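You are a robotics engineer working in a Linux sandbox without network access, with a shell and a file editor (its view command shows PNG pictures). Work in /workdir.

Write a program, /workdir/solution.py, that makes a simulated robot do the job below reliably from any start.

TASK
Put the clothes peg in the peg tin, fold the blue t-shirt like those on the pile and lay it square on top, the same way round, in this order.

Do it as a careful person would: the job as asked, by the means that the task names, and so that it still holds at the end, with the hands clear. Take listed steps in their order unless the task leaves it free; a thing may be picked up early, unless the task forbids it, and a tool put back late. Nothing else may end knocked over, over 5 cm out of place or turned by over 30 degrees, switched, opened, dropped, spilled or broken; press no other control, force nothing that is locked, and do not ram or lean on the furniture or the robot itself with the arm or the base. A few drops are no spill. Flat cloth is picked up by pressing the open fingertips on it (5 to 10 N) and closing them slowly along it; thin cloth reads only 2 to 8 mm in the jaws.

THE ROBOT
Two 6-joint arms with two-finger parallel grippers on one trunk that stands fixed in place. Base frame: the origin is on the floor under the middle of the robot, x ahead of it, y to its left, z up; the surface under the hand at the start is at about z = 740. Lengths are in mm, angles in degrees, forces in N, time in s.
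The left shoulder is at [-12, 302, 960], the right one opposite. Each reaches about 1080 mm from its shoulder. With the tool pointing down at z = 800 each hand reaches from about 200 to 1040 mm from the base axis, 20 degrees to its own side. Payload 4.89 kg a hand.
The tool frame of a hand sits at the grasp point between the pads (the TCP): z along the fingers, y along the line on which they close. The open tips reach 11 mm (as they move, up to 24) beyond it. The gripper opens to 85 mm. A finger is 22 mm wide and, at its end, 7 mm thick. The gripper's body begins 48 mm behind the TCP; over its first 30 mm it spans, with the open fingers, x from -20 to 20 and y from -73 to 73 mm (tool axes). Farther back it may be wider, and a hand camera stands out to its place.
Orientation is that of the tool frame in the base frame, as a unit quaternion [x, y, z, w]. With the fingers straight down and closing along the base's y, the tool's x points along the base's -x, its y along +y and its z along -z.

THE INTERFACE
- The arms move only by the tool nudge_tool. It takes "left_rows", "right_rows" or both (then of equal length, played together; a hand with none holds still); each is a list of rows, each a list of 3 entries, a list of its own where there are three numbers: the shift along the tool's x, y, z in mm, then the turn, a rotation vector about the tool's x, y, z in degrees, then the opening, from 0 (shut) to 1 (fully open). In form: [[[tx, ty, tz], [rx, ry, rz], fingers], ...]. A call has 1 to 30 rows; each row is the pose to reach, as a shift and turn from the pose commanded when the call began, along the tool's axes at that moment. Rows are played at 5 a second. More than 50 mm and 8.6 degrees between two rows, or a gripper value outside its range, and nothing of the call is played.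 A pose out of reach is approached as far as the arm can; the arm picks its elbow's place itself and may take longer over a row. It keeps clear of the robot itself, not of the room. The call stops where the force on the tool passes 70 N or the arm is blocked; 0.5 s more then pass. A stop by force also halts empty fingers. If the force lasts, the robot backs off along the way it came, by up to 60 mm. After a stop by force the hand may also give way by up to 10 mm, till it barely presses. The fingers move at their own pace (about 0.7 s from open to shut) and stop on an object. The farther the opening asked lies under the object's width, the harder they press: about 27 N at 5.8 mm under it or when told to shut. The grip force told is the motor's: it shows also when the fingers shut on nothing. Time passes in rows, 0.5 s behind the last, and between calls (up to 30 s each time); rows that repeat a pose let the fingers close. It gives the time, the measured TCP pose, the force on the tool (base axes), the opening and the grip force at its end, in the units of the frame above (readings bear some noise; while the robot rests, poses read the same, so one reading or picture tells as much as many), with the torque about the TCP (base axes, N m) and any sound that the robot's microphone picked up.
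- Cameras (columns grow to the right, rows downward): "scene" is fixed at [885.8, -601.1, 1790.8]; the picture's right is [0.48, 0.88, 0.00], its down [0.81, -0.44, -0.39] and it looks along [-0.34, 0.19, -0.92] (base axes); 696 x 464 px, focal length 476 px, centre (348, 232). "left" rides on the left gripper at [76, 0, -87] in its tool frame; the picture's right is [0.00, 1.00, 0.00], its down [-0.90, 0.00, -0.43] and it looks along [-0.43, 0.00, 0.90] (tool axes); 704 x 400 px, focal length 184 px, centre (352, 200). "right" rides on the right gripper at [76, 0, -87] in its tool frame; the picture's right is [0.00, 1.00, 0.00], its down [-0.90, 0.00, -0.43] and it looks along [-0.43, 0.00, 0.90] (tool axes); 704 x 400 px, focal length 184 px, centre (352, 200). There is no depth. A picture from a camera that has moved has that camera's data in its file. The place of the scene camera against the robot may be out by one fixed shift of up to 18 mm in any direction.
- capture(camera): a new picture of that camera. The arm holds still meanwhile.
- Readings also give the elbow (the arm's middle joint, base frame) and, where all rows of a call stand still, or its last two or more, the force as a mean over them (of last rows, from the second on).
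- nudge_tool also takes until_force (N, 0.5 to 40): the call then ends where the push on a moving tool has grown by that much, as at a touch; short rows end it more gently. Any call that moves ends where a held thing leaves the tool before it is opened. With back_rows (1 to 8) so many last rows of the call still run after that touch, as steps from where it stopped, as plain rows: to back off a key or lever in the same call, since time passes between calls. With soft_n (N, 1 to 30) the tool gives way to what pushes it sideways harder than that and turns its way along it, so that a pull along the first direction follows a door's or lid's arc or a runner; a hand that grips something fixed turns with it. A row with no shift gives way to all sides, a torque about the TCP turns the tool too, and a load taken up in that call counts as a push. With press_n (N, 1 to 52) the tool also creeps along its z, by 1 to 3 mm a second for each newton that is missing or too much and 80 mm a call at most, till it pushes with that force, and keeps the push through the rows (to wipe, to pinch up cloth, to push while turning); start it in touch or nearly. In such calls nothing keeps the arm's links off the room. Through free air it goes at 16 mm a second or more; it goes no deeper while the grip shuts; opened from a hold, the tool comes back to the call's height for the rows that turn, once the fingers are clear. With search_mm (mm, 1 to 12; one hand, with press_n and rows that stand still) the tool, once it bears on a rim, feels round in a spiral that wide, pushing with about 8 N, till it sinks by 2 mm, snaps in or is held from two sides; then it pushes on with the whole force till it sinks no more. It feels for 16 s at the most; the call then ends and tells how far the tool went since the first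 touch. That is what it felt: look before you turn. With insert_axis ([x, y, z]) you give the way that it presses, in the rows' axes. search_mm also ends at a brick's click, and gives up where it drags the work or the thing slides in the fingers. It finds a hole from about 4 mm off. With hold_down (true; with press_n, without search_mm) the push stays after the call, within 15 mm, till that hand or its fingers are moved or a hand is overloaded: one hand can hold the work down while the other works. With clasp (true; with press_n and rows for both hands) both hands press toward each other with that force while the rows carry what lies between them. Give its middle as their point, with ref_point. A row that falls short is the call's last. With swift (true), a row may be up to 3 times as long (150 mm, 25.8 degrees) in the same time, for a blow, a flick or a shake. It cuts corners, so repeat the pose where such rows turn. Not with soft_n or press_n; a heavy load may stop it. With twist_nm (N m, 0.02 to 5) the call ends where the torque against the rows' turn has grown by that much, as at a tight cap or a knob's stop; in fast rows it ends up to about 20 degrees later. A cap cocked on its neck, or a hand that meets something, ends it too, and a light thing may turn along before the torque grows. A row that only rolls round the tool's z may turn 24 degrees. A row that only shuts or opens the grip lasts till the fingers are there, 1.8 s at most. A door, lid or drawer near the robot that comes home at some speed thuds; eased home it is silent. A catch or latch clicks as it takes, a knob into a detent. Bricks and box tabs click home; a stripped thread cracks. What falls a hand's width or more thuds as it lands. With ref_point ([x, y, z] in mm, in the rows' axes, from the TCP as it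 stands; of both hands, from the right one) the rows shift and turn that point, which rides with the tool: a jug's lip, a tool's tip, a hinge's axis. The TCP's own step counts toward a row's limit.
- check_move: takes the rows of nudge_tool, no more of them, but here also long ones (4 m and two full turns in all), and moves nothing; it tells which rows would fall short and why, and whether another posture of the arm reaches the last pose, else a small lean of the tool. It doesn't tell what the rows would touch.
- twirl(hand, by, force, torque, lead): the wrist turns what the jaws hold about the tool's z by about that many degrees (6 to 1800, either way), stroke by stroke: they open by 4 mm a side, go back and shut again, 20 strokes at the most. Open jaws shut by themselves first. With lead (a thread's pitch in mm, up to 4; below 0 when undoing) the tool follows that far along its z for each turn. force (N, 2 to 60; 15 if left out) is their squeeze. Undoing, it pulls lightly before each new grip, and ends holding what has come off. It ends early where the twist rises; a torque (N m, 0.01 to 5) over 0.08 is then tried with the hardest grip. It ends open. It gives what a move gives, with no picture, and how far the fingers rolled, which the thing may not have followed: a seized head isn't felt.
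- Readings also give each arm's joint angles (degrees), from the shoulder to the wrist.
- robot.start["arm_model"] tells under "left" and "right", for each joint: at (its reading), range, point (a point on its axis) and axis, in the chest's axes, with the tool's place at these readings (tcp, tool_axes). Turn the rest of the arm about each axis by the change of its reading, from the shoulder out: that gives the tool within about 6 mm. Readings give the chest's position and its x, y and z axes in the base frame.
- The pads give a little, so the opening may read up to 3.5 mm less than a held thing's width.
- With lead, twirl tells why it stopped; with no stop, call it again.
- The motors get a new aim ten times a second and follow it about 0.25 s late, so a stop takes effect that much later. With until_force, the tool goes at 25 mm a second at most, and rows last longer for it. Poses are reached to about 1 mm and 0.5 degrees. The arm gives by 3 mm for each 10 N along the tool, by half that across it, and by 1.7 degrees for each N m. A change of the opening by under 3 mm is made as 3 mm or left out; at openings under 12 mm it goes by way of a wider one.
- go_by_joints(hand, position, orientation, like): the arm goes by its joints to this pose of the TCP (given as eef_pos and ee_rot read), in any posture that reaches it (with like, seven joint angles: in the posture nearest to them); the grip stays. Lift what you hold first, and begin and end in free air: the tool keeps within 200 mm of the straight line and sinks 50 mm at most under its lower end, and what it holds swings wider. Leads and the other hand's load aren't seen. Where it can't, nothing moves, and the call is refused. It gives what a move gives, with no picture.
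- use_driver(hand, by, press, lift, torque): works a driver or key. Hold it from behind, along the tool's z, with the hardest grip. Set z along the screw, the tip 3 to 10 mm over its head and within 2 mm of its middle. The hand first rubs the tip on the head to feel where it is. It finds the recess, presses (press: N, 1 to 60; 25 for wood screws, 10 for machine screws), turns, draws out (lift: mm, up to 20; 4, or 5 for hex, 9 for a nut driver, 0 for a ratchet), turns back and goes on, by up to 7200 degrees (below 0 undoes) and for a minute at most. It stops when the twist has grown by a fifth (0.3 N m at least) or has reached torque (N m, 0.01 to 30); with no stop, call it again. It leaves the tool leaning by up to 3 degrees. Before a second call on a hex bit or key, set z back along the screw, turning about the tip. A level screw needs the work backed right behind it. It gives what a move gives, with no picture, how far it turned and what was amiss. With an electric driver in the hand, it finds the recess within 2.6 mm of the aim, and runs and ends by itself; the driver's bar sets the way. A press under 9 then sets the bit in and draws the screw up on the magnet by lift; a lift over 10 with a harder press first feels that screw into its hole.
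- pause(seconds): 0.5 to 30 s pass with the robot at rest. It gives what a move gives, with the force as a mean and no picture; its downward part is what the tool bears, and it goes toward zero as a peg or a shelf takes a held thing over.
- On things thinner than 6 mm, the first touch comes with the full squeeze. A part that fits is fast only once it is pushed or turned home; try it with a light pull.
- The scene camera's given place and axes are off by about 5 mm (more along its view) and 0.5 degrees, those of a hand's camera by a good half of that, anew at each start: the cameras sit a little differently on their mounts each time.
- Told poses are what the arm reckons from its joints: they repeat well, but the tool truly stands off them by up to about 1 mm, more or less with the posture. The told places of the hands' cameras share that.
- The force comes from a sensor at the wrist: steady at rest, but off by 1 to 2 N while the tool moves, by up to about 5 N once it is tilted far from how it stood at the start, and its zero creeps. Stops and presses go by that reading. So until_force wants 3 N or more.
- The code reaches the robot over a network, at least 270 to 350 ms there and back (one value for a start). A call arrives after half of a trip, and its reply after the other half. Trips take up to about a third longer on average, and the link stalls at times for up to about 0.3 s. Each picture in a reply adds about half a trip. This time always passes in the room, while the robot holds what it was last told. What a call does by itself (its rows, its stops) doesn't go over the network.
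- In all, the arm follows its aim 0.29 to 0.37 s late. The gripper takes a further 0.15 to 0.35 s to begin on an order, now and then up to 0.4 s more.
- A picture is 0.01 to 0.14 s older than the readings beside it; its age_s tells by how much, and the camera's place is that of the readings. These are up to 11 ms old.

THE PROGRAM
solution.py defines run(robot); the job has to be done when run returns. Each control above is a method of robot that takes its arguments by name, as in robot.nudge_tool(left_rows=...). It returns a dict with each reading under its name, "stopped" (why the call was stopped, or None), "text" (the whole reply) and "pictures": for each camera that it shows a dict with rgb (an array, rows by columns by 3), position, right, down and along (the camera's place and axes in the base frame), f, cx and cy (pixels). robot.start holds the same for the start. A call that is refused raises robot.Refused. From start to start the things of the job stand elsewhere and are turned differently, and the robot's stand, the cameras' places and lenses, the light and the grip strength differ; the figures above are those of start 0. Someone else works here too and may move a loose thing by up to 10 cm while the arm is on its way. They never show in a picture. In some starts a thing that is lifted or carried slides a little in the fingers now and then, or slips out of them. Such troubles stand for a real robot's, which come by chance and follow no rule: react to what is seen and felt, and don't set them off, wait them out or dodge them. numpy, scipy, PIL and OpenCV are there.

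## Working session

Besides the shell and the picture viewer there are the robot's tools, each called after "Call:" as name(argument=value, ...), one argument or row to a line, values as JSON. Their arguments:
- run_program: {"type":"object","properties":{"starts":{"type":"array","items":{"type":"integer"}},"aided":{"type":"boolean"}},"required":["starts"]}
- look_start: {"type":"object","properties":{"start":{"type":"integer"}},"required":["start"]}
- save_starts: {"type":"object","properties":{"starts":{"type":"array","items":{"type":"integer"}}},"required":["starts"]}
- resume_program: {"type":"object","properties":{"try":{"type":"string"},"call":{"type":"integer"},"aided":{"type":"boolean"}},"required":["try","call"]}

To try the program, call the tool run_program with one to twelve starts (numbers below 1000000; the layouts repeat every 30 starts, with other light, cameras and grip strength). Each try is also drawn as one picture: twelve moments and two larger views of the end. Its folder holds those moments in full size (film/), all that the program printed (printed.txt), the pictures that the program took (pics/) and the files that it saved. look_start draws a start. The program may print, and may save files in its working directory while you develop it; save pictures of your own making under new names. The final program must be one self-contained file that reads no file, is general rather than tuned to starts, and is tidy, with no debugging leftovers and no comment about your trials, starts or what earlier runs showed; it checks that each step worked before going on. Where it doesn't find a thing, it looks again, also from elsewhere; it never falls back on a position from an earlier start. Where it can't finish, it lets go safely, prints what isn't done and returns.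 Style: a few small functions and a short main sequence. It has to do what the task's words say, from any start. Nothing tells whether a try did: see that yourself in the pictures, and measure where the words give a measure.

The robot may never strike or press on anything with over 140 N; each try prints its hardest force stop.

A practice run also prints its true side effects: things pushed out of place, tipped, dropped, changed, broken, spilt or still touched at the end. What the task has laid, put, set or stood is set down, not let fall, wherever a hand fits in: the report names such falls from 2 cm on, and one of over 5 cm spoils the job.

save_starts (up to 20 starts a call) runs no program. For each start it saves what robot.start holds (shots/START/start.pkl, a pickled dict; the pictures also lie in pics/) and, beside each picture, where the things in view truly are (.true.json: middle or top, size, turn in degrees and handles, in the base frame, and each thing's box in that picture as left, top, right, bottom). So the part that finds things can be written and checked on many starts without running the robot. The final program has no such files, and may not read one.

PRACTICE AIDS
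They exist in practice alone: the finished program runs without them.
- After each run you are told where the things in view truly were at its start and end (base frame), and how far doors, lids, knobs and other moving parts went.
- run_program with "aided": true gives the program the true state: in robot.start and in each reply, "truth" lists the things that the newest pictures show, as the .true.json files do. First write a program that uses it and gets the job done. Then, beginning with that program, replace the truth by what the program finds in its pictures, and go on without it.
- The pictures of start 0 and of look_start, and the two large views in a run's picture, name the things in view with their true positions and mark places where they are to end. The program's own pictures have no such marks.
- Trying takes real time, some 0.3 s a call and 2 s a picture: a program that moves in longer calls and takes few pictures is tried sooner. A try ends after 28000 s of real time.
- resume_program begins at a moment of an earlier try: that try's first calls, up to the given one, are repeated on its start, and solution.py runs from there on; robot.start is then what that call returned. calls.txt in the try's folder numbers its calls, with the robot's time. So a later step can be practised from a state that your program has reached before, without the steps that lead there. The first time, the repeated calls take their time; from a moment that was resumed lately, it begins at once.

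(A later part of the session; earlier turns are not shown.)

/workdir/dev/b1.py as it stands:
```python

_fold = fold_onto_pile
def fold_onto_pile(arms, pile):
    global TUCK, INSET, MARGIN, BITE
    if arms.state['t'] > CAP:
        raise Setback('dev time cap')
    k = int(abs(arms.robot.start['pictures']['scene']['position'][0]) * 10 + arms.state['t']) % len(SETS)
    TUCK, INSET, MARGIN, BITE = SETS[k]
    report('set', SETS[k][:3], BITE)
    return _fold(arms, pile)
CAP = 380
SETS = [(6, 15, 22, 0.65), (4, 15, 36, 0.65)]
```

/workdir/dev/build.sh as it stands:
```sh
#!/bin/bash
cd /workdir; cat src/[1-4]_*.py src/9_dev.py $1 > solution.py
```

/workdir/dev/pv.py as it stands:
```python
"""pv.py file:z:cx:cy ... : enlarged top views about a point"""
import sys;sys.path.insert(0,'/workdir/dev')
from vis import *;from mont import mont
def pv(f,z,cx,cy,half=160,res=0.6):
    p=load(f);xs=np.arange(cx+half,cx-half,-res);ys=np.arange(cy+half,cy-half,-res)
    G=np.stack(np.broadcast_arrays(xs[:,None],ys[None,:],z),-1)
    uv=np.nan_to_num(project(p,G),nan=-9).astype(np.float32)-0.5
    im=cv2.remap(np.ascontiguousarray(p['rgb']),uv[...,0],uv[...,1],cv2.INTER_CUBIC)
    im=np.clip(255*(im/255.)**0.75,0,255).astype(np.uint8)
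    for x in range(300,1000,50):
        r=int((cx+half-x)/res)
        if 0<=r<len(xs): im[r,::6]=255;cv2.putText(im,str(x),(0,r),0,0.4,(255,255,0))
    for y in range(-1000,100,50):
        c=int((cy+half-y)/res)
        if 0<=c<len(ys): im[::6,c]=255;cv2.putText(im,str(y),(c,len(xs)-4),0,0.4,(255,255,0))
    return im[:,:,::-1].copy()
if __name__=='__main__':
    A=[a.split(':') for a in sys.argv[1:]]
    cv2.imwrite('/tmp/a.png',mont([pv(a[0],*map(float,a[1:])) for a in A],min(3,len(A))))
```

```bash
cd /workdir; cat src/4_task.py
```

```text
# ---------------------------------------------------------------------------------- the peg

def nearest(things, spot, name):
    require(things, f"the {name} is not where it was")
    return min(things, key=lambda thing: length(thing[0] - spot))


def grasp_peg(arms, spot, angle):
    """Homes in on the peg until two looks agree, and grips it across its middle."""
    for _ in range(5):
        yaw = wrap(angle, 180)
        arms.move({"right": [(*spot, TABLE + 140, yaw, 0, 0)]}, opening=0.55)
        aim, (spot, angle) = spot, nearest(find_pegs(arms.look()), spot, "peg")
        if length(spot - aim) < 4 and abs(wrap(angle - yaw, 180)) < 8:
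            arms.move({"right": [(*spot, TABLE + 27, yaw, 0, 0)]}, step=25)
            arms.jaws(["right"], 0)
            break
    require(arms.holds("right", 8), "the peg was missed")


def put_peg_in_tin(arms):
    tin = search(arms, find_tin, "tin")
    if sees_peg_in(look_down_on(arms, tin, TABLE + 250), tin):
        return True
    spot, angle = search(arms, lambda picture: next(iter(find_pegs(picture)), None), "peg")
    heap = find_shirt(arms.look())
    lane = max(spot[0], 700 if heap is None else GRID[heap][:, 0].max() + 90)
    grasp_peg(arms, spot, angle)
    held = arms.pose("right")
    arms.move({"right": [raised(held, 40), (lane, held[1], TABLE + 70, held[3], 0, 0),
                         (lane, tin[1] + 170, TABLE + 70, 0, 0, 0), (lane, tin[1] + 150, TABLE + 170, 0, 0, 0)]}, step=35)
    tin = find_tin(look_down_on(arms, tin, TABLE + 170))
    require(tin is not None, "the tin is not where it was")
    require(arms.holds("right", 8), "the peg slipped")
    arms.move({"right": [(*tin, TABLE + 130, 0, 0, 0), (*tin, TABLE + 45, 0, 0, 0)]}, step=25)
    arms.move({"right": [(*tin, TABLE + 30, 0, 0, 0)]}, step=3, until_force=4)
    let_go(arms, ["right"])
    return sees_peg_in(look_down_on(arms, tin, TABLE + 250), tin)


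# ---------------------------------------------------------------------------------- spreading

def spread(arms, middle, angle, hang):
    """Lifts the shirt in both hands, pulls it taut and draws it down onto the table toward the robot."""
    x, y = middle
    top = TABLE + hang + 70
    start, width = arms.middle(), length(arms.line())
    turn = wrap(angle - heading(arms.line()))
    carry(arms, [(*start[:2], start[2] + 110, angle - turn),
                 ((start[0] + 620) / 2, (start[1] + y) / 2, top - 120, angle - turn / 2),
                 (620, y, top, angle)], width - 10)
    carry(arms, [(620, y, top, angle)], 570, step=8, until_force=3)
    far = min(x + hang + 50, 840)
    carry(arms, [(far, y, top, angle), (far - 10, y, top - 70, angle), (x + 70, y, TABLE + 65, angle),
                 (x, y, TABLE + 33, angle)], length(arms.line()) - 16, step=np.array([35, 30, 35, 25]))
    let_go(arms)


def farthest_tip(points):
    free = points[(points[:, 1] < -70) | (points[:, 0] < 500)]
    require(len(free), "the shirt is out of reach")
    return free[np.linalg.norm(free - points.mean(0), axis=1).argmax()]


def shake_out(arms, points, tip):
    """Hangs the shirt from a tip, draws it out to the left and spreads it between its two ends."""
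    spot, ridge = inside_corner(points, tip)
    pinch(arms, plan_pinches(arms, {"right": spot}, ridge), 0.6)
    held = arms.pose("right")
    way = [(560, -440, 1300), (560, -500, 1270), (520, -70, 820), (516, -35, TABLE + 33)]
    arms.move({"right": [raised(held, 120)] + [reaching("right", (*p, held[3], 0, 0)) for p in way]})
    let_go(arms, ["right"])
    points = GRID[search(arms, find_shirt, "shirt")]
    ends = {hand: inside_corner(points, corner(points, along(SIDE[hand] * 90)))[0] for hand in HANDS}
    pinch(arms, plan_pinches(arms, ends), 0.6)
    spread(arms, (430, -260), 90, hang=340)


def side_hold(arms, shirt):
    """Poses that take a hem corner and the shoulder or sleeve above it, and how to lay the shirt."""
    for side, (upper, slant) in product((1, -1), ((shirt.seam, 0), (shirt.sleeve, 16))):
        with suppress(Setback):
            hem, top = (inside_corner(shirt.points, tip)[0] for tip in (shirt.hem(side), upper(side)))
            turn = wrap(90 + slant - heading(top - hem))
            require(220 < length(top - hem) < 430 and abs(turn) < 115, "that side does not lie free")
            if upper == shirt.seam:
                shirt.neck(side)
            poses = plan_pinches(arms, {"left": top, "right": hem}, turn=turn)
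            report("hold", side, slant, hem, top)
            return poses, (420, -278), 90 + slant
    return None


def lies_ready(shirt, picture):
    """Whether the shirt lies flat and front up, collar to the left, with its far side drawn out."""
    with suppress(Setback):
        front_up = any(length(sail - shirt.place((0, 165))) < 70 for sail in find_sails(picture, TABLE + 4))
        report("state", shirt.match, shirt.openness, front_up, heading(shirt.down), shirt.stretch)
        report("sleeve", (shirt.sleeve() - shirt.neck()) @ shirt.across)
        return (front_up and shirt.openness > 0.8 and shirt.match > 0.88 and shirt.down[1] < -0.85
                and (shirt.sleeve() - shirt.neck()) @ shirt.across > 152)
    return False


def spread_out(arms):
    """Shakes the shirt out, then turns it over by its sides until it lies ready to be folded."""
    turns_left = 0
    for _ in range(14):
        picture = search(arms, lambda picture: None if find_shirt(picture) is None else picture, "shirt")
        shirt = Shirt(find_shirt(picture))
        if lies_ready(shirt, picture):
            return shirt
        hold = side_hold(arms, shirt) if turns_left and shirt.openness > 0.4 else None
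        if hold:
            pinch(arms, hold[0], 0.55)
            spread(arms, *hold[1:], hang=390)
        else:
            known = shirt.match > 0.84 and shirt.openness > 0.55
            report("shake", known)
            shake_out(arms, shirt.points, shirt.sleeve() if known else farthest_tip(shirt.points))
        turns_left = turns_left - 1 if hold else 4
    raise Setback("the shirt does not lie flat")


# ---------------------------------------------------------------------------------- folding

def fold_first_side(arms, shirt):
    """Lifts the shirt along a fold line and lays it front down: the flap falls onto its back."""
    hem = corner(shirt.points, shirt.down - shirt.across, shirt.hem(), HEM[0] - HEM_WIDTH / 2)
    shoulder = corner(shirt.points, shirt.across - 0.3 * shirt.down, shirt.neck(), SHOULDER_WIDTH / 2 - 40)
    inward = unit(hem - shoulder)
    pinch(arms, plan_pinches(arms, {"left": shoulder + 16 * inward, "right": hem - 14 * inward}), 0.5)
    spread(arms, (438, -258), 90, hang=330)


def mirrored(spot, start, end):
    normal = left_of(unit(end - start))
    return spot - 2 * normal * ((spot - start) @ normal)


def turn_over(arms, ends, rise, lean=(0, 0)):
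    """Carries both pinches in a low arc to {hand: (x, y, z)}, leaning the fingers on the way."""
    ways = {}
    for hand in HANDS:
        start = arms.pose(hand)
        end = np.array([*ends[hand], start[3], *(start[4:] + lean)])
        apex = rise * length(end[:2] - start[:2])
        ways[hand] = [reaching(hand, raised(start + part * (end - start), lift * apex))
                      for part, lift in ((0.1, 0.45), (0.4, 1), (0.9, 0.1), (1, 0))]
    arms.move(ways, step=22)


def fold_second_side(arms):
    """Folds the far side in so that the collar lies in the middle."""
    shirt = Shirt(search(arms, find_shirt, "shirt"))
    inward, down = -shirt.outward, left_of(shirt.outward)
    collar, hem, sleeve = (shirt.neck(1) + shirt.neck(-1)) / 2, shirt.hem(), shirt.sleeve()
    to_collar, to_hem = (shirt.near_edge + spot @ inward for spot in (collar, hem))
    report("first side", to_collar, to_hem, (hem - collar) @ down, shirt.match, shirt.openness)
    require(shirt.match > 0.88 and shirt.openness > 0.73 and abs(to_collar - SHOULDER_WIDTH / 2) < 15
            and 212 < to_hem < 252 and (hem - collar) @ down > 412, "the first side is not folded straight")
    fold = (collar + inward * (0.75 * SHOULDER_WIDTH + 6 - to_collar / 2), hem + inward * (HEM_WIDTH + 6 - to_hem))
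    hem, sleeve = hem - 14 * (inward + down), inside_corner(shirt.points, sleeve, 17)[0]
    pinch(arms, plan_pinches(arms, {"left": sleeve, "right": hem}, heading(down)), 0.4)
    turn_over(arms, {"left": (*mirrored(sleeve, *fold), TABLE + 48),
                     "right": (*(mirrored(hem, *fold) + 6 * down), TABLE + 38)}, 0.25, 40 * inward)
    let_go(arms, opening=0.2, wipe=-32 * inward)


def end_spots(points, down, inset, margin):
    """Where to pinch a folded shirt's lower end, `margin` in from its far and its near corner."""
    end = points[points @ down > (points @ down).max() - 45]
    return [edge_point(points, corner(end, across) - margin * across, down) - inset * down
            for across in (left_of(down), -left_of(down))]


def fold_in_half(arms):
    """Lays the hem up onto the shoulders."""
    mask = find_shirt(overview(arms), TABLE + 9)
    down, top, size, edges = outline(mask, along(-90))
    widths = np.ptp(edges, axis=1)
    report("strip", size, widths[::8], heading(down))
    require(size > 405 and widths.max() < SHOULDER_WIDTH + 20 and widths[:15].min() > SHOULDER_WIDTH - 22,
            "the sides are not folded straight")
    spots = dict(zip(("right", "left"), end_spots(GRID[mask], down, 13, 21)))
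    pinch(arms, plan_pinches(arms, spots), 0.45)
    crease = top + CREASE * down
    turn_over(arms, {h: (*mirrored(spots[h], crease, crease + left_of(down)), TABLE + 48) for h in HANDS}, 0.36)
    let_go(arms, opening=0.25)


def see_packet(arms):
    """Checks the folded shirt; gives its points and the way to its last fold."""
    mask = find_shirt(overview(arms), TABLE + 16)
    down, _, size, edges = outline(mask, along(-90))
    report("packet", size, np.ptp(edges, axis=1)[::4], heading(down))
    require(abs(size - CREASE - 12) < 20 and np.ptp(edges) < SHOULDER_WIDTH + 28, "the last fold is not square")
    return GRID[mask], down


# ---------------------------------------------------------------------------------- the pile

class Pile:
    """The pile's middle and the way to its collars, followed by the print that shows on top."""

    def __init__(self, arms):
        self.arms, self.middle, self.up, self.home = arms, None, None, None
        self.uncover()

    def axes(self):
        return np.array([left_of(self.up), self.up])

    def uncover(self):
        self.height, self.print_off, self.print_turn = PILE_HEIGHT, np.zeros(2), 0

    def cover(self, middle, up):
        """Notes how the print of the shirt that now hides the pile lies on it."""
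        self.height, self.print_off = LAID_HEIGHT, self.axes() @ (middle - self.middle)
        self.print_turn = wrap(heading(up) - heading(self.up))

    def measure(self):
        picture = look_down_on(self.arms, self.middle - (40, 0), TABLE + 300)
        found = find_pile(picture, TABLE + self.height) or find_pile(overview(self.arms), TABLE + self.height)
        require(found, "the pile is not to be seen")
        self.up = along(heading(found[1]) - self.print_turn)
        self.middle = found[0] - self.print_off @ self.axes()

    def slide_to(self, end):
        """Pushes the pile sideways with both open fingertips against its lowest shirt."""
        start = self.middle
        push = left_of(self.up) * np.sign(left_of(self.up) @ (end - start))

        def behind(middle, back, z):
            return (*(middle - (FOLDED_WIDTH / 2 + 12 + back) * push), TABLE + z, heading(push), *(15 * push))

        self.arms.move({"right": [behind(start, 50, 220), behind(start, 50, 70), behind(start, 50, 21),
                                  behind(end, 0, 21), behind(end, 40, 23), behind(end, 40, 220)]},
                       step=np.array([45, 40, 15, 14, 15, 40]), opening=1)
        self.middle = end
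        self.measure()

    def fetch(self, y):
        self.middle = search(self.arms, find_pile, "pile")[0]
        self.measure()
        self.home = self.middle if self.home is None else self.home
        self.slide_to(np.array([min(self.home[0], 500), y]))
        require(abs(self.middle[1] - y) < 40, "the pile did not come along")

    def is_home(self):
        return self.home is None or length(self.middle - self.home) < 30

    def put_back(self):
        if abs(self.middle[1] - self.home[1]) > 20:
            self.slide_to(self.home + (6, 0))
        report("back", self.middle - self.home, heading(self.up))
        return self.is_home()


def lay_on_pile(arms, points, down, pile):
    """Hangs the folded shirt from its last fold and draws it over the pile, front up."""
    up, angle = pile.up, heading(pile.up) + 90
    spots = dict(zip(HANDS, end_spots(points, down, INSET, MARGIN)))
    pinch(arms, plan_pinches(arms, spots, ground=TABLE + 5, turn=wrap(heading(up) - heading(down))), BITE)
    start, width = arms.middle()[:2], length(arms.line()) + 1
    turn = wrap(angle - heading(arms.line()))
    top = TABLE + PILE_HEIGHT + 24
    edge = pile.middle - up * FOLDED_LENGTH / 2
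    hung, beyond = start - 140 * down, edge + 250 * up
    carry(arms, [(*(start - 25 * down), TABLE + 90, angle - turn), (*hung, TABLE + 270, angle - turn),
                 (*((hung + beyond) / 2), top + 245, angle - turn / 2), (*beyond, top + 245, angle)],
          width, tuck=TUCK, step=28)
    carry(arms, [(*beyond, top + 160, angle), (*(edge + 66 * up), top + 44, angle),
                 (*(edge + (20 + INSET) * up), top + 28, angle), (*(edge + (20 + INSET) * up), top + 17, angle)],
          width, tuck=0, step=np.array([20, 22, 15, 15]))
    let_go(arms, opening=0.2, wipe=-(31 + INSET) * up)


def check_neat(arms, pile):
    """The shirt has to lie front up, square, its collar in the middle and flush with the pile."""
    arms.move({"left": [PARK]})
    picture = look_down_on(arms, pile.middle, TABLE + 380)
    mask, front = find_shirt(picture, TABLE + PILE_HEIGHT + 14), find_pile(picture, TABLE + LAID_HEIGHT)
    require(mask is not None and front, "the shirt's front does not show")
    pile.cover(*front)
    spots = (GRID[mask] - pile.middle) @ pile.axes().T
    beyond = np.array([spots.max(0), -spots.min(0)]) - (FOLDED_WIDTH / 2, FOLDED_LENGTH / 2)
    down, top, _, edges = outline(mask, -pile.up)
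    bumps = edges - np.vander(np.arange(len(edges)), 2) @ np.polyfit(np.arange(len(edges)), edges, 1)
    aside = (front[0] + 90 * front[1] - top) @ left_of(down)
    askew = wrap(heading(-down) - heading(pile.up))
    report("laid", beyond.T.ravel(), np.ptp(edges, axis=1)[::4], abs(bumps).max(), askew, aside, pile.print_turn, pile.print_off)
    require(abs(beyond).max() < 21 and abs(beyond.sum(0)).max() < 22 and abs(bumps).max() < 11
            and abs(askew) < 8 and abs(aside) < 18, "the shirt does not lie neatly on the pile")


def clear_pile(arms, pile):
    """Takes the shirt off the pile and out of its way, and slides the pile back."""
    points = GRID[search(arms, lambda picture: find_shirt(picture, TABLE + PILE_HEIGHT), "shirt")]
    in_the_way = points[(points[:, 0] < pile.middle[0] + 120) & (points[:, 1] < pile.middle[1] + 170)]
    if len(in_the_way) < 500:
        pile.uncover()
        pile.measure()
        return pile.put_back()
    spot = edge_point(in_the_way, in_the_way.mean(0), -pile.up) + 16 * pile.up
    arms.move({"right": [(*spot, TABLE + 130, heading(pile.up) + 90, 0, 0)]}, opening=0.6)
    arms.move({"right": [raised(arms.pose("right"), -104)]}, step=10, until_force=3)
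    held = arms.pose("right")
    pinch(arms, {"right": held}, 0.6)
    way = [(*(spot + 60 * pile.up), 950), (*(spot + 120 * pile.up), 1180), (790, -280, 1180), (780, -280, TABLE + 70)]
    arms.move({"right": [reaching("right", (*p, held[3], 0, 0)) for p in way]}, step=30)
    let_go(arms, ["right"], 0.6)
    return False


def fold_onto_pile(arms, pile):
    if pile.home is not None and (pile.height == LAID_HEIGHT or not pile.is_home()):
        require(persist(arms, lambda: clear_pile(arms, pile), 5), "the pile is not back in its place")
    fold_first_side(arms, spread_out(arms))
    fold_second_side(arms)
    fold_in_half(arms)
    points, down = see_packet(arms)
    pile.fetch(points[:, 1].min() - 130)
    lay_on_pile(arms, points, down, pile)
    check_neat(arms, pile)
    require(persist(arms, pile.put_back, 3), "the pile is not back in its place")
    check_neat(arms, pile)
    return True


# ---------------------------------------------------------------------------------- the job

def set_down(arms):
    """Lowers whatever is still held onto the middle of the table and frees both hands."""
    lifted = [h for h in HANDS if arms.holds(h) and arms.pose(h)[2] > TABLE + 110][-1:]
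    let_go(arms, [h for h in HANDS if h not in lifted], 0.6)
    for hand in lifted:
        if hand == "right":
            arms.move({"left": [PARK]})
        else:
            arms.move({"right": [(450, -650, 1130, 0, 0, 0)]})
        now = arms.pose(hand)
        arms.move({hand: [reaching(hand, (620, -150, now[2], now[3], 0, 0)), (500, -250, TABLE + 45, now[3], 0, 0)]}, step=30)
        let_go(arms, [hand], 0.6)


def persist(arms, step, tries):
    """Repeats a step until it has checked that it is done."""
    for _ in range(tries):
        try:
            if step():
                return True
        except (Setback, arms.robot.Refused) as trouble:
            print("Setback:", trouble)
            try:
                set_down(arms)
            except (Setback, arms.robot.Refused):
                arms.jaws(HANDS, 1)
    return False


def run(robot):
    arms = Arms(robot)
    pile = Pile(arms)
    if not persist(arms, lambda: put_peg_in_tin(arms), 6):
        print("Not done: the peg is not in the tin, and the t-shirt is not folded.")
    elif persist(arms, lambda: fold_onto_pile(arms, pile), 7):
        print("Done.")
    else:
        if not pile.is_home():
            persist(arms, pile.put_back, 2)
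        print("Not done: the t-shirt does not lie neatly folded on the pile.")
```

```bash
cd /workdir; cat src/3_move.py; cat src/9_dev.py
```

```text
# ---------------------------------------------------------------------------------- moving

def rotation(pose):
    lean = Rotation.from_rotvec([pose[5], -pose[4], 0], degrees=True)
    return lean * Rotation.from_euler("z", pose[3], degrees=True) * Rotation.from_quat([0, 1, 0, 0])


def arm_shape(hand, pose):
    """Balls (x, y, z, radius) that cover an arm, and its stretch from shoulder to wrist."""
    camera_side, closing, axis = rotation(pose).as_matrix().T
    tcp = np.asarray(pose[:3], float)
    wrist3 = tcp - 242 * axis
    out = (wrist3 - SHOULDER[hand])[:2]
    ahead = along(heading(out) + SIDE[hand] * np.degrees(np.arcsin(min(1, 127 / length(out)))))
    across = np.append(left_of(ahead), 0)
    wrist2 = wrist3 - 100 * unit(np.cross(axis, across))
    wrist1 = wrist2 + 127 * SIDE[hand] * across
    stretch = length(wrist1 - SHOULDER[hand])
    rise = np.arcsin((wrist1 - SHOULDER[hand])[2] / stretch)
    rise += np.arccos(min(1, (stretch**2 + 425**2 - 392**2) / (2 * 425 * stretch)))
    elbow = SHOULDER[hand] + 425 * np.append(np.cos(rise) * ahead, np.sin(rise))
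    chain = [(*tcp, 22), (*(tcp - 70 * axis), 38), (*(tcp - 140 * axis), 45),
             (*(tcp - 262 * axis), 55), (*wrist2, 60), (*wrist1, 55), (*elbow, 60)]
    links = [np.linspace(a, b, 5) for a, b in zip(chain, chain[1:])]
    knuckles = [(*(tcp + side * 45 * closing - 62 * axis), 24) for side in (-1, 1)]
    return np.vstack(links + knuckles + [(*(tcp + 76 * camera_side - 92 * axis), 32)]), stretch


def gap_between(balls, others):
    apart = np.linalg.norm(balls[:, None, :3] - others[None, :, :3], axis=2)
    return (apart - balls[:, None, 3] - others[None, :, 3]).min()


def gap_to_sideboard(balls):
    outside = np.maximum((SIDEBOARD[:, None] - balls[:, :3]) * (1, 1, -1), 0)
    return (np.linalg.norm(outside, axis=2) - balls[:, 3]).min()


def reaching(hand, pose):
    """The pose, leaning away from its shoulder as far as the arm needs to get there."""
    pose = np.array(pose, float)
    while arm_shape(hand, pose)[1] > REACH - 15 and length(pose[4:]) < 55:
        pose[4:] += 2 * unit(pose[:2] - SHOULDER[hand][:2])
    return pose


def raised(pose, by):
    return np.asarray(pose, float) + [0, 0, by, 0, 0, 0]


class Arms:
    """Both arms, moved by poses in the base frame."""

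    def __init__(self, robot):
        self.robot = robot
        self.state = robot.start
        self.opening = {hand: 1 for hand in HANDS}

    def pose(self, hand):
        turn = Rotation.from_quat(self.state[hand + "_ee_rot"])
        axis = turn.apply([0, 0, 1])
        lean = unit(axis[:2]) * np.degrees(np.arccos(np.clip(-axis[2], -1, 1)))
        upright = Rotation.from_rotvec([lean[1], -lean[0], 0], degrees=True).inv() * turn
        return np.array([*self.state[hand + "_eef_pos"], heading(upright.apply([-1, 0, 0])), *lean])

    def line(self):
        """The level line from the right hand to the left."""
        return self.pose("left")[:2] - self.pose("right")[:2]

    def middle(self):
        return (self.pose("left")[:3] + self.pose("right")[:3]) / 2

    def holds(self, hand, least=1.5):
        return self.opening[hand] == 0 and self.state[hand + "_finger_gap"] > least

    def look(self, hand="right"):
        return self.robot.capture(camera=hand)["pictures"][hand]

    def play(self, paths, **options):
        """Plays equally long lists of (pose, opening); a stop that was not asked for is a setback."""
        for first in range(0, max(map(len, paths.values())), 30):
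            rows = {}
            for hand, path in paths.items():
                now = self.pose(hand)
                back = rotation(now).inv()
                rows[hand + "_rows"] = [[back.apply(pose[:3] - now[:3]).tolist(),
                                         (back * rotation(pose)).as_rotvec(degrees=True).tolist(),
                                         float(opening)] for pose, opening in path[first:first + 30]]
            self.state = self.robot.nudge_tool(**rows, **options)
            self.opening.update({hand: rows[hand + "_rows"][-1][2] for hand in paths})
            if "as much as was asked" in (self.state["stopped"] or ""):
                return
            require(not self.state["stopped"], self.state["stopped"])
            for hand, path in paths.items():
                short = length((self.pose(hand) - path[:first + 30][-1][0])[:3])
                require(short < 15 or "press_n" in options, f"the {hand} hand fell short")

    def move(self, ways, step=45, opening=None, **options):
        """Moves hands together through equally long lists of poses, by `step` mm a row at most."""
        ways = {hand: np.vstack([self.pose(hand), way]) for hand, way in ways.items()}
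        legs = np.diff(list(ways.values()), axis=1)
        counts = np.maximum(np.linalg.norm(legs[..., :3], axis=2) / step,
                            np.linalg.norm(legs[..., 3:], axis=2) / 7.5).max(0).astype(int) + 1
        self.play({hand: [(pose, self.opening[hand] if opening is None else opening)
                          for a, b, count in zip(way, way[1:], counts)
                          for pose in np.linspace(a, b, count + 1)[1:]]
                   for hand, way in ways.items()}, **options)

    def jaws(self, hands, *openings, **options):
        self.play({hand: [(self.pose(hand), o) for o in openings] for hand in hands}, **options)


def pinch_choices(hand, spot, ridge, ground, turn):
    """Reachable (cost, pose, balls) for a pinch that raises a ridge along about that heading."""
    low, high = YAW_RANGE[hand]
    choices = []
    for off in (0, -20, 20, -45, 45, 90):
        for yaw in wrap(ridge + off, 180) + np.array([-180, 0, 180]):
            for lean in (0, -10, 10, -17, 17, -25, 25, -34, 34) if low <= yaw <= high else ():
                pose = np.array([*spot, ground + 26 + abs(lean) / 8, yaw, *(lean * along(yaw))])
                balls, stretch = arm_shape(hand, pose)
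                if max(stretch, arm_shape(hand, raised(pose, 60))[1]) < REACH and gap_to_sideboard(balls) > 15:
                    overturn = max(0, low - yaw - turn, yaw + turn - high)
                    choices.append((3 * abs(off) + lean**2 / 25 + overturn + abs(yaw) / 20, pose, balls))
    return choices


def plan_pinches(arms, spots, ridge=None, ground=TABLE, turn=0):
    """The best poses for pinching at {hand: spot}; two hands raise one ridge between them."""
    ridge = heading(spots["left"] - spots["right"]) if ridge is None else ridge
    choices = [pinch_choices(hand, spots[hand], ridge, ground, turn) if hand in spots
               else [(0, None, arm_shape(hand, arms.pose(hand))[0])] for hand in HANDS]
    pairs = sorted(((a, b) for a in choices[0] for b in choices[1]), key=lambda p: p[0][0] + p[1][0])
    pair = next((p for p in pairs if gap_between(p[0][2], p[1][2]) > 35), None)
    require(pair, "the cloth is out of reach")
    return {hand: choice[1] for hand, choice in zip(HANDS, pair) if hand in spots}


def pinch(arms, poses, opening):
    """Presses the open fingertips on the cloth at {hand: pose} and closes them along it."""
    arms.move({h: [reaching(h, raised(p, 170)), raised(p, 50), p] for h, p in poses.items()},
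              step=np.array([45, 45, 20]), opening=opening)
    arms.jaws(poses, opening, opening / 2, 0, 0, press_n=7)
    for hand in poses:
        require(arms.holds(hand), f"the {hand} hand caught no cloth")


def let_go(arms, hands=HANDS, opening=0.4, wipe=(0, 0)):
    """Opens the jaws and draws the hands up; on their way they can wipe the held edge down flat."""
    arms.jaws(hands, opening)
    ends = {h: arms.pose(h) + [*wipe, 0, 0, 0, 0] for h in hands}
    arms.move({h: [reaching(h, raised(ends[h], by)) for by in (0, 40, 170)] for h in hands},
              step=np.array([12, 20, 45]))


def carry(arms, way, width, tuck=None, **options):
    """Takes both hands, `width` apart, through (x, y, z, heading of their line) for their middle.

    The hands stand upright or, with `tuck`, lean toward each other by that much more than now.
    """
    ways = {}
    for hand in HANDS:
        ways[hand] = []
        inward = 0 if tuck is None else max(5, -SIDE[hand] * arms.pose(hand)[4:] @ unit(arms.line())) + tuck
        for x, y, z, angle in way:
            yaw = np.clip(arms.pose(hand)[3] + wrap(angle - heading(arms.line())), *YAW_RANGE[hand])
            outward = SIDE[hand] * along(angle)
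            ways[hand].append(reaching(hand, (*((x, y) + outward * width / 2), z, yaw, *(-inward * outward))))
    arms.move(ways, **options)


def overview(arms):
    arms.move({"left": [PARK], "right": [OVERVIEW]}, opening=1)
    return arms.look()


def look_down_on(arms, spot, height):
    """A picture from the right hand's camera, straight above a spot."""
    arms.move({"right": [(spot[0] + 76, spot[1], height, 0, 0, 0)]})
    return arms.look()


def search(arms, find, name):
    """What `find` sees from above the table or, failing that, from other places."""
    found = find(overview(arms))
    for spot in ((500, -600), (700, -150), (700, -750), (450, -150)):
        if found is None:
            found = find(look_down_on(arms, spot, 1150))
    require(found is not None, f"the {name} is not to be seen")
    return found


# ---- dev hooks
import time as _time, builtins as _b
_log = open('log.txt', 'a')
def log(*a): _b.print(*a, file=_log, flush=True)
def print(*a): log('PRINT', *a); _b.print(*a)
def report(*a): log('R', *[x if isinstance(x, (str, bool)) else np.round(np.asarray(x, float), 2 if np.abs(x).max() < 1.5 else 0).tolist() for x in a])
class _Spy:
    def __init__(s, r):
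        s.r = r; s.start = r.start; s.Refused = r.Refused; s.n = 0; s.t0 = _time.time(); s.truth = {t['name']: t for t in r.start.get('truth', [])}
    def nudge_tool(s, **k):
        import inspect
        r = s.r.nudge_tool(**k); s.n += 1; a = Arms(s); a.state = r
        who = '<'.join([f.function for f in inspect.stack(0)[1:] if f.function not in ('play', 'move', 'jaws', '<lambda>')][:2])
        sh = [arm_shape(h, a.pose(h))[0] for h in HANDS]
        log(f"#{s.n} [{_time.time()-s.t0:.0f} t={r['t']:.0f}] {who}", *[f"{h[0]} {a.pose(h).round().astype(int).tolist()} F{np.round(r[h+'_force']).astype(int).tolist()} g{r[h+'_finger_gap']}/{r[h+'_gripper_force']:.0f}" for h in HANDS if h + '_rows' in k],
            f"gap{gap_between(*sh):.0f}/{min(map(gap_to_sideboard, sh)):.0f}", (r['stopped'] or '')[:90])
        return r
    def pause(s, **k):
        s.n += 1; return s.r.pause(**k)
    def capture(s, camera):
        r = s.r.capture(camera=camera); s.n += 1
        s.truth.update({t['name']: t for t in r.get('truth', [])}); t = s.truth.get('blue t-shirt')
        P=[(*[round(x) for x in q['centre'][:2]],round(q['yaw'])) for q in r.get('truth', []) if q['name']=='folded t-shirt']
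        log(f'#{s.n} cap {camera}', *P, *(([[round(x) for x in c] for c in t['own_corners']], t['neck'], t['lies_open'], t['top_z'], *([[[round(x) for x in c] for c in t['corners']]] if t['centre'][2]>780 and t['lies_open']>0.2 else [])) if t else ()))
        return r
_run = run
def run(robot):
    robot = _Spy(robot)
    if 'entry' in globals():
        arms = Arms(robot)
        arms.opening = {h: min(1, robot.start[h + '_finger_gap'] / 85) if robot.start[h + '_finger_gap'] > 20 else 0 for h in HANDS}
        entry(arms)
    else: _run(robot)
```

```bash
cd /workdir; cat src/2_see.py
```

```text
# ---------------------------------------------------------------------------------- seeing

def plan_view(picture, height):
    """The red, green and blue of a picture at the GRID's points on a level plane."""
    rays = np.dstack([GRID, np.full(GRID.shape[:2], height)]) - picture["position"]
    scale = picture["f"] / np.maximum(rays @ picture["along"], 1)
    columns = picture["cx"] - 0.5 + scale * (rays @ picture["right"])
    rows = picture["cy"] - 0.5 + scale * (rays @ picture["down"])
    rgb = np.asarray(picture["rgb"], np.float32)[:FINGER_ROW]
    plan = cv2.remap(rgb, columns.astype(np.float32), rows.astype(np.float32), cv2.INTER_LINEAR)
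    return cv2.GaussianBlur(plan, (0, 0), 1).transpose(2, 0, 1)


def blobs(mask, least=100):
    """The mask's connected patches of at least that area, largest first, their holes filled."""
    borders = cv2.findContours(mask.astype(np.uint8), cv2.RETR_EXTERNAL, cv2.CHAIN_APPROX_SIMPLE)[0]
    borders = [b for b in borders if cv2.contourArea(b) * CELL**2 >= least]
    return [cv2.fillPoly(np.zeros(mask.shape, np.uint8), [b], 1) > 0
            for b in sorted(borders, key=cv2.contourArea, reverse=True)]


def colours(picture, height):
    """Masks of what is navy, yellow and red on the blue table."""
    red, green, blue = plan_view(picture, height)
    bluish = (blue - red > 0.2 * (blue + 8)) & (blue > 22)
    require(bluish.sum() > 1000, "the table is not in view")
    table = cv2.fillConvexPoly(np.zeros(red.shape, np.uint8),
                               cv2.convexHull(cv2.findNonZero(blobs(bluish)[0].astype(np.uint8))), 1) > 0
    hue = (green - red) / np.maximum(blue - red, 1)
    navy = bluish & (hue < 0.62 * np.percentile(hue[bluish], 70))
    navy = cv2.morphologyEx(navy.astype(np.uint8), cv2.MORPH_OPEN, np.ones((3, 3))) > 0
    return {"navy": navy & table,
            "yellow": table & (green > 1.12 * blue + 4) & (red > 1.05 * blue) & (green > 0.66 * red),
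            "red": table & (red > 1.25 * green + 4) & (red > 1.15 * blue) & (green < 1.5 * blue + 20)}


def long_axis(points):
    """The direction in which points spread most, with their length and width."""
    spreads, directions = np.linalg.eigh(np.cov(points.T))
    return directions[:, 1], *np.sqrt(12 * spreads[::-1])


def find_sails(picture, height):
    return [GRID[b].mean(0) for b in blobs(colours(picture, height)["red"], 400) if b.sum() * CELL**2 < 2500]


def match_boat(red, sail, angle):
    """How well the printed boat fits round its red sail at that heading, and its shirt's middle."""
    axes = np.array([left_of(along(angle)), along(angle)])
    spots = sail + (np.dstack(np.meshgrid(np.arange(-55, 91), np.arange(-54, 76)))) @ axes
    cells = np.float32((spots - GRID[0, 0]) / CELL)
    stamp = np.zeros((110, 126), np.float32)
    for shape in BOAT:
        cv2.fillConvexPoly(stamp, np.int32(shape) + (63, 92), 1)
    fits = cv2.matchTemplate(cv2.remap(red, cells[..., 1], cells[..., 0], cv2.INTER_LINEAR), stamp, cv2.TM_CCOEFF_NORMED)
    _, fit, _, (column, row) = cv2.minMaxLoc(fits)
    return fit, angle, spots[row + 92, column + 63]


def find_pile(picture, height=TABLE + PILE_HEIGHT):
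    """The middle of the pile and the way to its collar, from the print on its top shirt."""
    red = plan_view(picture, height)[0]
    for sail in sorted(find_sails(picture, height), key=lambda sail: sail[1]):
        rough = max(match_boat(red, sail, angle)[:2] for angle in range(0, 360, 6))[1]
        fit, angle, middle = max(match_boat(red, sail, rough + turn) for turn in np.arange(-4, 4.1, 0.5))
        if fit > 0.7:
            return middle, along(angle)
    return None


def find_pegs(picture, height=TABLE + 14):
    """Yellow things of a peg's size as (middle, heading), those least like a shirt's print first."""
    masks = colours(picture, height)
    sails = find_sails(picture, height)
    shirt = np.any(blobs(masks["navy"], 8000) + [np.zeros_like(masks["navy"])], axis=0)
    to_shirt = cv2.distanceTransform(np.uint8(~shirt), cv2.DIST_L2, 3)
    pegs = []
    yellow = cv2.morphologyEx(masks["yellow"].astype(np.uint8), cv2.MORPH_CLOSE, np.ones((5, 5)))
    for blob in sorted(blobs(yellow, 300), key=lambda b: -to_shirt[b].min()):
        points = GRID[blob]
        axis, size, width = long_axis(points)
        ends = np.percentile(points @ axis, (1, 99))
        middle = points.mean(0) + axis * (ends.mean() - points.mean(0) @ axis)
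        printed = shirt[blob].mean() > 0.5 or any(length(middle - sail) < 65 for sail in sails)
        if 45 < size < 90 and width < 36 and not printed:
            pegs.append((middle, heading(axis)))
    return pegs


def find_tin(picture):
    """The middle of the round red tin's rim, or None."""
    for blob in blobs(colours(picture, TABLE + 50)["red"], 4000):
        middle, radius = cv2.minEnclosingCircle(GRID[blob].astype(np.float32))
        if 40 < radius < 90:
            return np.array(middle)
    return None


def sees_peg_in(picture, tin):
    """Whether something yellow lies on the red bottom of the tin."""
    _, green, blue = plan_view(picture, TABLE + 14)
    return ((green > 1.4 * blue + 4) & (np.linalg.norm(GRID - tin, axis=2) < 42)).sum() * CELL**2 > 400


def find_shirt(picture, height=TABLE + 4):
    """The mask of the navy shirt, or None."""
    return next(iter(blobs(colours(picture, height)["navy"], 8000)), None)


def corner(points, direction, near=None, within=60):
    """The point that lies farthest in a direction, of those near a place if one is given."""
    if near is not None:
        points = points[np.linalg.norm(points - near, axis=1) < within]
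    require(len(points), "the shirt's outline is not where it should be")
    return points[np.argmax(points @ direction)]


def inside_corner(points, tip, depth=18):
    """Where to pinch a corner of the cloth, and the heading of the ridge to raise there."""
    inward = unit(points[np.linalg.norm(points - tip, axis=1) < 45].mean(0) - tip)
    return tip + depth * inward, heading(inward)


def edge_point(points, start, direction):
    """Where a line from `start` leaves the cloth."""
    on_line = points[abs((points - start) @ left_of(direction)) < 4]
    return start + direction * ((corner(on_line, direction) - start) @ direction)


def outline(mask, down):
    """A folded shirt's axis from collar to hem, its collar end, length and side edges."""
    require(mask is not None, "the shirt is not to be seen")
    points = GRID[cv2.morphologyEx(np.uint8(mask), cv2.MORPH_CLOSE, np.ones((25, 1))) > 0]
    for _ in range(2):
        depth, offset = points @ down, points @ left_of(down)
        rows = np.arange(depth.min() + 50, depth.max() - 25, 6)
        require(len(rows) > 8, "the shirt is bunched up")
        edges = np.array([np.percentile(offset[abs(depth - row) < 3], (0, 100)) for row in rows])
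        slope, middle = np.polyfit(rows - depth.min(), edges.mean(1), 1)
        top, down = depth.min() * down + middle * left_of(down), unit(down + slope * left_of(down))
    return down, top, np.ptp(depth), edges - edges.mean()


class Shirt:
    """The shirt's pattern fitted to its outline.

    Cloth turned over at the near edge is left out, and pleats may shorten the pattern.
    """

    def __init__(self, mask):
        self.points = GRID[mask]
        spread = self.points - self.points.mean(0)
        self.outward = min((along(a) for a in range(145, 216)), key=lambda n: (spread @ n).max())
        self.near_edge = np.percentile(self.points @ self.outward, 99.5)
        weights = np.where(mask, 1, np.where(GRID @ self.outward < self.near_edge - 10, -1, -0.1))
        weights = np.pad(weights[::2, ::2], 120, constant_values=-0.1).astype(np.float32)
        pattern = np.vstack([HALF_SHIRT, HALF_SHIRT[::-1] * (-1, 1)])
        best = 0
        for angle, stretch in product(range(0, 360, 3), (1, 0.92, 0.84)):
            down = along(angle)
            cells = (pattern - (0, 210)) @ np.array([left_of(down), stretch * down]) / (2 * CELL) + 70
            stamp = cv2.fillPoly(np.zeros((141, 141), np.float32), [np.int32(cells[:, ::-1].round())], 1)
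            _, score, _, place = cv2.minMaxLoc(cv2.matchTemplate(weights, stamp, cv2.TM_CCORR))
            if score > best:
                best, self.down, self.stretch = score, down, stretch
                self.origin = GRID[0, 0] + (np.array(place[::-1]) - 50) * 2 * CELL - 210 * stretch * down
        self.match = best / mask[::2, ::2].sum()
        self.openness = mask.sum() * CELL**2 / cv2.contourArea(np.float32(pattern))
        self.across = left_of(self.down) * (1 if left_of(self.down) @ self.outward < 0 else -1)

    def place(self, spot, side=1):
        return self.origin + side * spot[0] * self.across + spot[1] * self.stretch * self.down

    def hem(self, side=1):
        return corner(self.points, side * self.across + self.down, self.place(HEM, side), 80)

    def sleeve(self, side=1):
        return corner(self.points, side * self.across - 0.35 * self.down, self.place(SLEEVE, side), 130)

    def seam(self, side=1):
        return edge_point(self.points, self.place((SEAM[0] - 8, SEAM[1]), side), -self.down)

    def neck(self, side=1):
        found = corner(self.points, 0.15 * side * self.across - self.down, self.place(NECK, side), 45)
        require((found - self.origin) @ self.down < 24, "the collar is turned over")
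        return found
```

```bash
cd /workdir; cat dev/dry2.py; cat dev/mock.py | head -60; cat dev/laid.py; cat dev/at.py
```

```text
import sys;sys.path.insert(0,'/workdir/dev')
import dry;from dry import *
dry.TUCK,dry.INSET,dry.MARGIN,dry.BITE=4,15,36,0.65
P=lambda s,*n:[f'026_start{s}/pics/{k:03d}_right.png' for k in n]
test('shake',P(19,47,47,47),lambda a:dry.shake_out(a,dry.GRID[dry.find_shirt(a.look())],np.array([690,-190])))
def f(a):
    p=dry.Pile(a);p.middle=np.array([490.,-350]);p.up=dry.along(2);p.home=np.array([490.,-800])
    dry.fold_first_side(a,dry.spread_out(a));dry.fold_second_side(a);dry.fold_in_half(a);pts,down=dry.see_packet(a)
    dry.lay_on_pile(a,pts,down,p)
    try: dry.check_neat(a,p)
    except dry.Setback as e: dry.log(e)
    dry.clear_pile(a,p)
test('fold',P(8,103,114,125,133,142,162,162),f)
"""kinematic dry run: checks row limits, reach, hand distance. usage: mock.py start [file]"""
import sys,os,pickle,json,runpy,numpy as np
sys.path.insert(0,'/workdir/dev')
from scipy.spatial.transform import Rotation as Rot
from base import stretch
class Refused(Exception): pass
class Mock:
    Refused=Refused
    def __init__(s,n,render=None):
        s.start=pickle.load(open(f'/workdir/shots/{n%30}/start.pkl','rb'))
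        T={}
        for c in['scene','left','right']:
            for t in json.load(open(f'/workdir/shots/{n%30}/pics/000_{c}.true.json'))['things']: T[t['name']+str(t['centre'])]=t
        s.start['truth']=list(T.values());s.st=dict(s.start);s.t=0;s.render=render
    def nudge_tool(s,left_rows=None,right_rows=None,**kw):
        r=dict(s.st)
        if left_rows and right_rows: assert len(left_rows)==len(right_rows)
        for h,rows in(('left',left_rows),('right',right_rows)):
            if not rows: continue
            assert 1<=len(rows)<=30
            json.dumps(rows)
            P=np.array(r[h+'_eef_pos']);R=Rot.from_quat(r[h+'_ee_rot']);p0,r0=P,R;k=3 if kw.get('swift') else 1;worst=0
            if 'until_force' in kw: rows=rows[:max(1,len(rows)//3)]
            for t,rv,g in rows:
                p=P+R.apply(t);q=R*Rot.from_rotvec(rv,degrees=True)
                d=r0.inv()*q;dv=d.as_rotvec(degrees=True)
                assert np.linalg.norm(p-p0)<=50*k and (np.degrees(d.magnitude())<=8.6*k or (np.hypot(*dv[:2])<0.5 and abs(dv[2])<=24)) and 0<=g<=1,(p-p0,dv,g)
                if stretch(h,p,q)>worst: worst=stretch(h,p,q);wp=p
                p0,r0=p,q
            if worst>812: print('REACH',h,wp.round(),round(worst))
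            r[h+'_eef_pos']=p.round(1).tolist();r[h+'_ee_rot']=q.as_quat().tolist();r[h+'_finger_gap']=round(max(4,g*85),1);r[h+'_gripper_force']=25 if g==0 else 0
            n=len(rows)
        s.t+=n*0.2+0.8;r['t']=s.t;r['pictures']={};r["stopped"]="as much as was asked" if "until_force" in kw else None;s.st=r
        return r
    def pause(s,seconds): s.t+=seconds; s.st['t']=s.t; return s.st
    def capture(s,camera):
        s.t+=0.5
        return {'pictures':{camera:s.start['pictures'][camera]},'text':'','stopped':None,'truth':s.start['truth']}
if __name__=='__main__':
    n=int(sys.argv[1]);d=f'/tmp/mock_start{n}';os.makedirs(d,exist_ok=True);os.chdir(d);open('log.txt','w')
    m=Mock(n);runpy.run_path(sys.argv[2] if len(sys.argv)>2 else '/workdir/solution.py')['run'](m);print('time',round(m.t))
"""laid.py RUN: the picture from which each lay was judged"""
import sys,glob,re;sys.path.insert(0,'/workdir/dev')
from pv import *
ims=[];names=[]
for r in sys.argv[1].split(','):
  for d in sorted(glob.glob(f'/workdir/runs/{r}_start*'),key=lambda d:int(d.split('start')[1])):
    L=open(d+'/log.txt').read().split('\n');fs=sorted(glob.glob(d+'/pics/*_right.png'))[1:]
    n=-1
    for l in L:
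        if ' cap right' in l: n+=1;last=l
        if l.startswith('R laid'):
            f=fs[n];p=load(f);ims.append(pv(f,798,*p['position'][:2],165,0.75));names.append(r+'/'+d.split('start')[1]+' '+f[-13:-10]);print(names[-1],l,'\n    ',last)
cv2.imwrite('/tmp/a.png',mont(ims,4,1,names))
"""at.py RUN key[,key..] [starts] [last]: the picture before each report line with that key"""
import sys,glob,re;sys.path.insert(0,'/workdir/dev')
from pv import *
def events(d):
    L=open(d+'/log.txt').read().split('\n');fs=sorted(glob.glob(d+'/pics/*_right.png'));fs=fs[len(fs)-sum(' cap right' in l for l in L):]
    n=-1;last=None;out=[]
    for l in L:
        if ' cap right' in l: n+=1;last=l
        if l.startswith(('R ','PRINT')): out.append((l,fs[n] if 0<=n<len(fs) else None,last))
    return out
def dirs(runs,starts=None):
    return [d for r in runs.split(',') for d in sorted(glob.glob(f'/workdir/runs/{r}_start*'),key=lambda d:int(d.split('start')[1])) if not starts or d.split('start')[1] in starts.split(',')]
if __name__=='__main__':
    ims=[];names=[];keys=sys.argv[2].split(',')
    for d in dirs(sys.argv[1],sys.argv[3] if len(sys.argv)>3 and sys.argv[3]!='-' else None):
        ev=events(d)
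        if len(sys.argv)>4:
            k=[i for i,e in enumerate(ev) if e[0].startswith('R '+sys.argv[4])]
            if not k: continue
            ev=[[e for e in ev[:k[0]+1] if e[0].startswith('R '+key)][-1] for key in keys]
        for l,f,cap in ev:
            if any(l.startswith('R '+k) for k in keys):
                p=load(f)
                ims.append(pv(f,746,590,-250,280,1.45) if p['position'][2]>1280 else cv2.resize(pv(f,798,*p['position'][:2],165,0.75),(387,387)))
                ims[-1]=cv2.resize(ims[-1],(386,386));names.append(d.split('start')[1]+' '+f[-13:-10]+' '+re.sub(r'\.0\b','',l[2:])[:34])
    cv2.imwrite('/tmp/a.png',mont(ims,len(keys) if len(keys)>3 else 5 if len(keys)==1 else 4 if len(keys)==2 else 6,1,names))
```

```bash
cd /workdir; sed -i 's/P(8,103,114,125,133,142,162,162)/P(8,114,125,133,142,162,162)/' dev/dry2.py; dev/build.sh dev/b1.py; python dev/dry2.py 2>&1 | tail -15; tail -25 /tmp/dry/log.txt | cut -c1-200; python -m pyflakes solution.py 2>&1 | head
```

```text
#24 [1 t=61] overview<see_packet l [420, 130, 1130, 0, 0, 0] F[0, 0, 0] g85.0/0 r [620, -280, 1213, 0, 0, 0] F[0, 0, 0] g85.0/0 gap314/262 
#25 cap right [[551, -437, 741], [531, -386, 742], [548, -278, 741], [616, -433, 741]] [559.0, -364.0, 796.0] 0.18 857.0
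R packet 213.0 [193.0, 190.0, 191.0, 189.0, 185.0, 183.0] -97.0
#26 [1 t=64] pinch<lay_on_pile l [564, -195, 773, -1, -17, 0] F[0, 0, 0] g55.2/0 r [451, -193, 774, -1, 25, -1] F[0, 0, 0] g55.2/0 gap37/103 
#27 [1 t=66] pinch<lay_on_pile l [564, -195, 773, -1, -17, 0] F[0, 0, 0] g4/25 r [451, -193, 774, -1, 25, -1] F[0, 0, 0] g4/25 gap37/103 
#28 [1 t=72] carry<lay_on_pile l [624, -288, 1051, 92, 2, -23] F[0, 0, 0] g4/25 r [628, -402, 1051, 92, -1, 29] F[0, 0, 0] g4/25 gap55/177 
#29 [1 t=77] carry<lay_on_pile l [409, -296, 823, 92, 1, -23] F[0, 0, 0] g4/25 r [413, -410, 823, 92, -1, 29] F[0, 0, 0] g4/25 gap55/158 
#30 [1 t=78] let_go<lay_on_pile l [409, -296, 823, 92, 1, -23] F[0, 0, 0] g17.0/0 r [413, -410, 823, 92, -1, 29] F[0, 0, 0] g17.0/0 gap55/158 
#31 [1 t=80] let_go<lay_on_pile l [363, -297, 993, 92, 1, -23] F[0, 0, 0] g17.0/0 r [367, -412, 993, 92, -1, 29] F[0, 0, 0] g17.0/0 gap55/299 
#32 [1 t=84] check_neat<f l [420, 130, 1130, 0, 0, 0] F[0, 0, 0] g17.0/0 gap482/262 
#33 [1 t=87] look_down_on<check_neat r [566, -350, 1120, 0, 0, 0] F[0, 0, 0] g17.0/0 gap357/262 
#34 cap right [[551, -437, 741], [531, -386, 742], [548, -278, 741], [616, -433, 741]] [559.0, -364.0, 796.0] 0.18 857.0
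R laid [11.0, 23.0, 21.0, -17.0] [222.0, 220.0, 212.0, 204.0, 194.0, 184.0, 180.0] 4.0 -3.0 -7.0 3.0 [-6.0, 26.0]
the shirt does not lie neatly on the pile
#35 [2 t=89] overview<search l [420, 130, 1130, 0, 0, 0] F[0, 0, 0] g85.0/0 r [620, -280, 1213, 0, 0, 0] F[0, 0, 0] g85.0/0 gap314/262 
#36 cap right [[551, -437, 741], [531, -386, 742], [548, -278, 741], [616, -433, 741]] [559.0, -364.0, 796.0] 0.18 857.0
#37 [2 t=92] clear_pile<f r [406, -355, 870, 92, 0, 0] F[0, 0, 0] g51.0/0 gap359/262 
#38 [2 t=93] clear_pile<f r [406, -355, 842, 92, 0, 0] F[0, 0, 0] g51.0/0 gap364/262 as much as was asked
#39 [2 t=96] pinch<clear_pile r [406, -355, 842, 92, 0, 0] F[0, 0, 0] g51.0/0 gap364/262 
#40 [2 t=98] pinch<clear_pile r [406, -355, 842, 92, 0, 0] F[0, 0, 0] g4/25 gap364/262 
#41 [2 t=105] clear_pile<f r [785, -280, 981, 92, 0, 0] F[0, 0, 0] g4/25 gap369/262 
#42 [2 t=107] clear_pile<f r [780, -280, 810, 92, 0, 0] F[0, 0, 0] g4/25 gap387/262 
#43 [2 t=108] let_go<clear_pile r [780, -280, 810, 92, 0, 0] F[0, 0, 0] g51.0/0 gap387/262 
#44 [2 t=110] let_go<clear_pile r [780, -280, 980, 92, 0, 0] F[0, 0, 0] g51.0/0 gap367/262 
-> None
python3.13: No module named pyflakes
```

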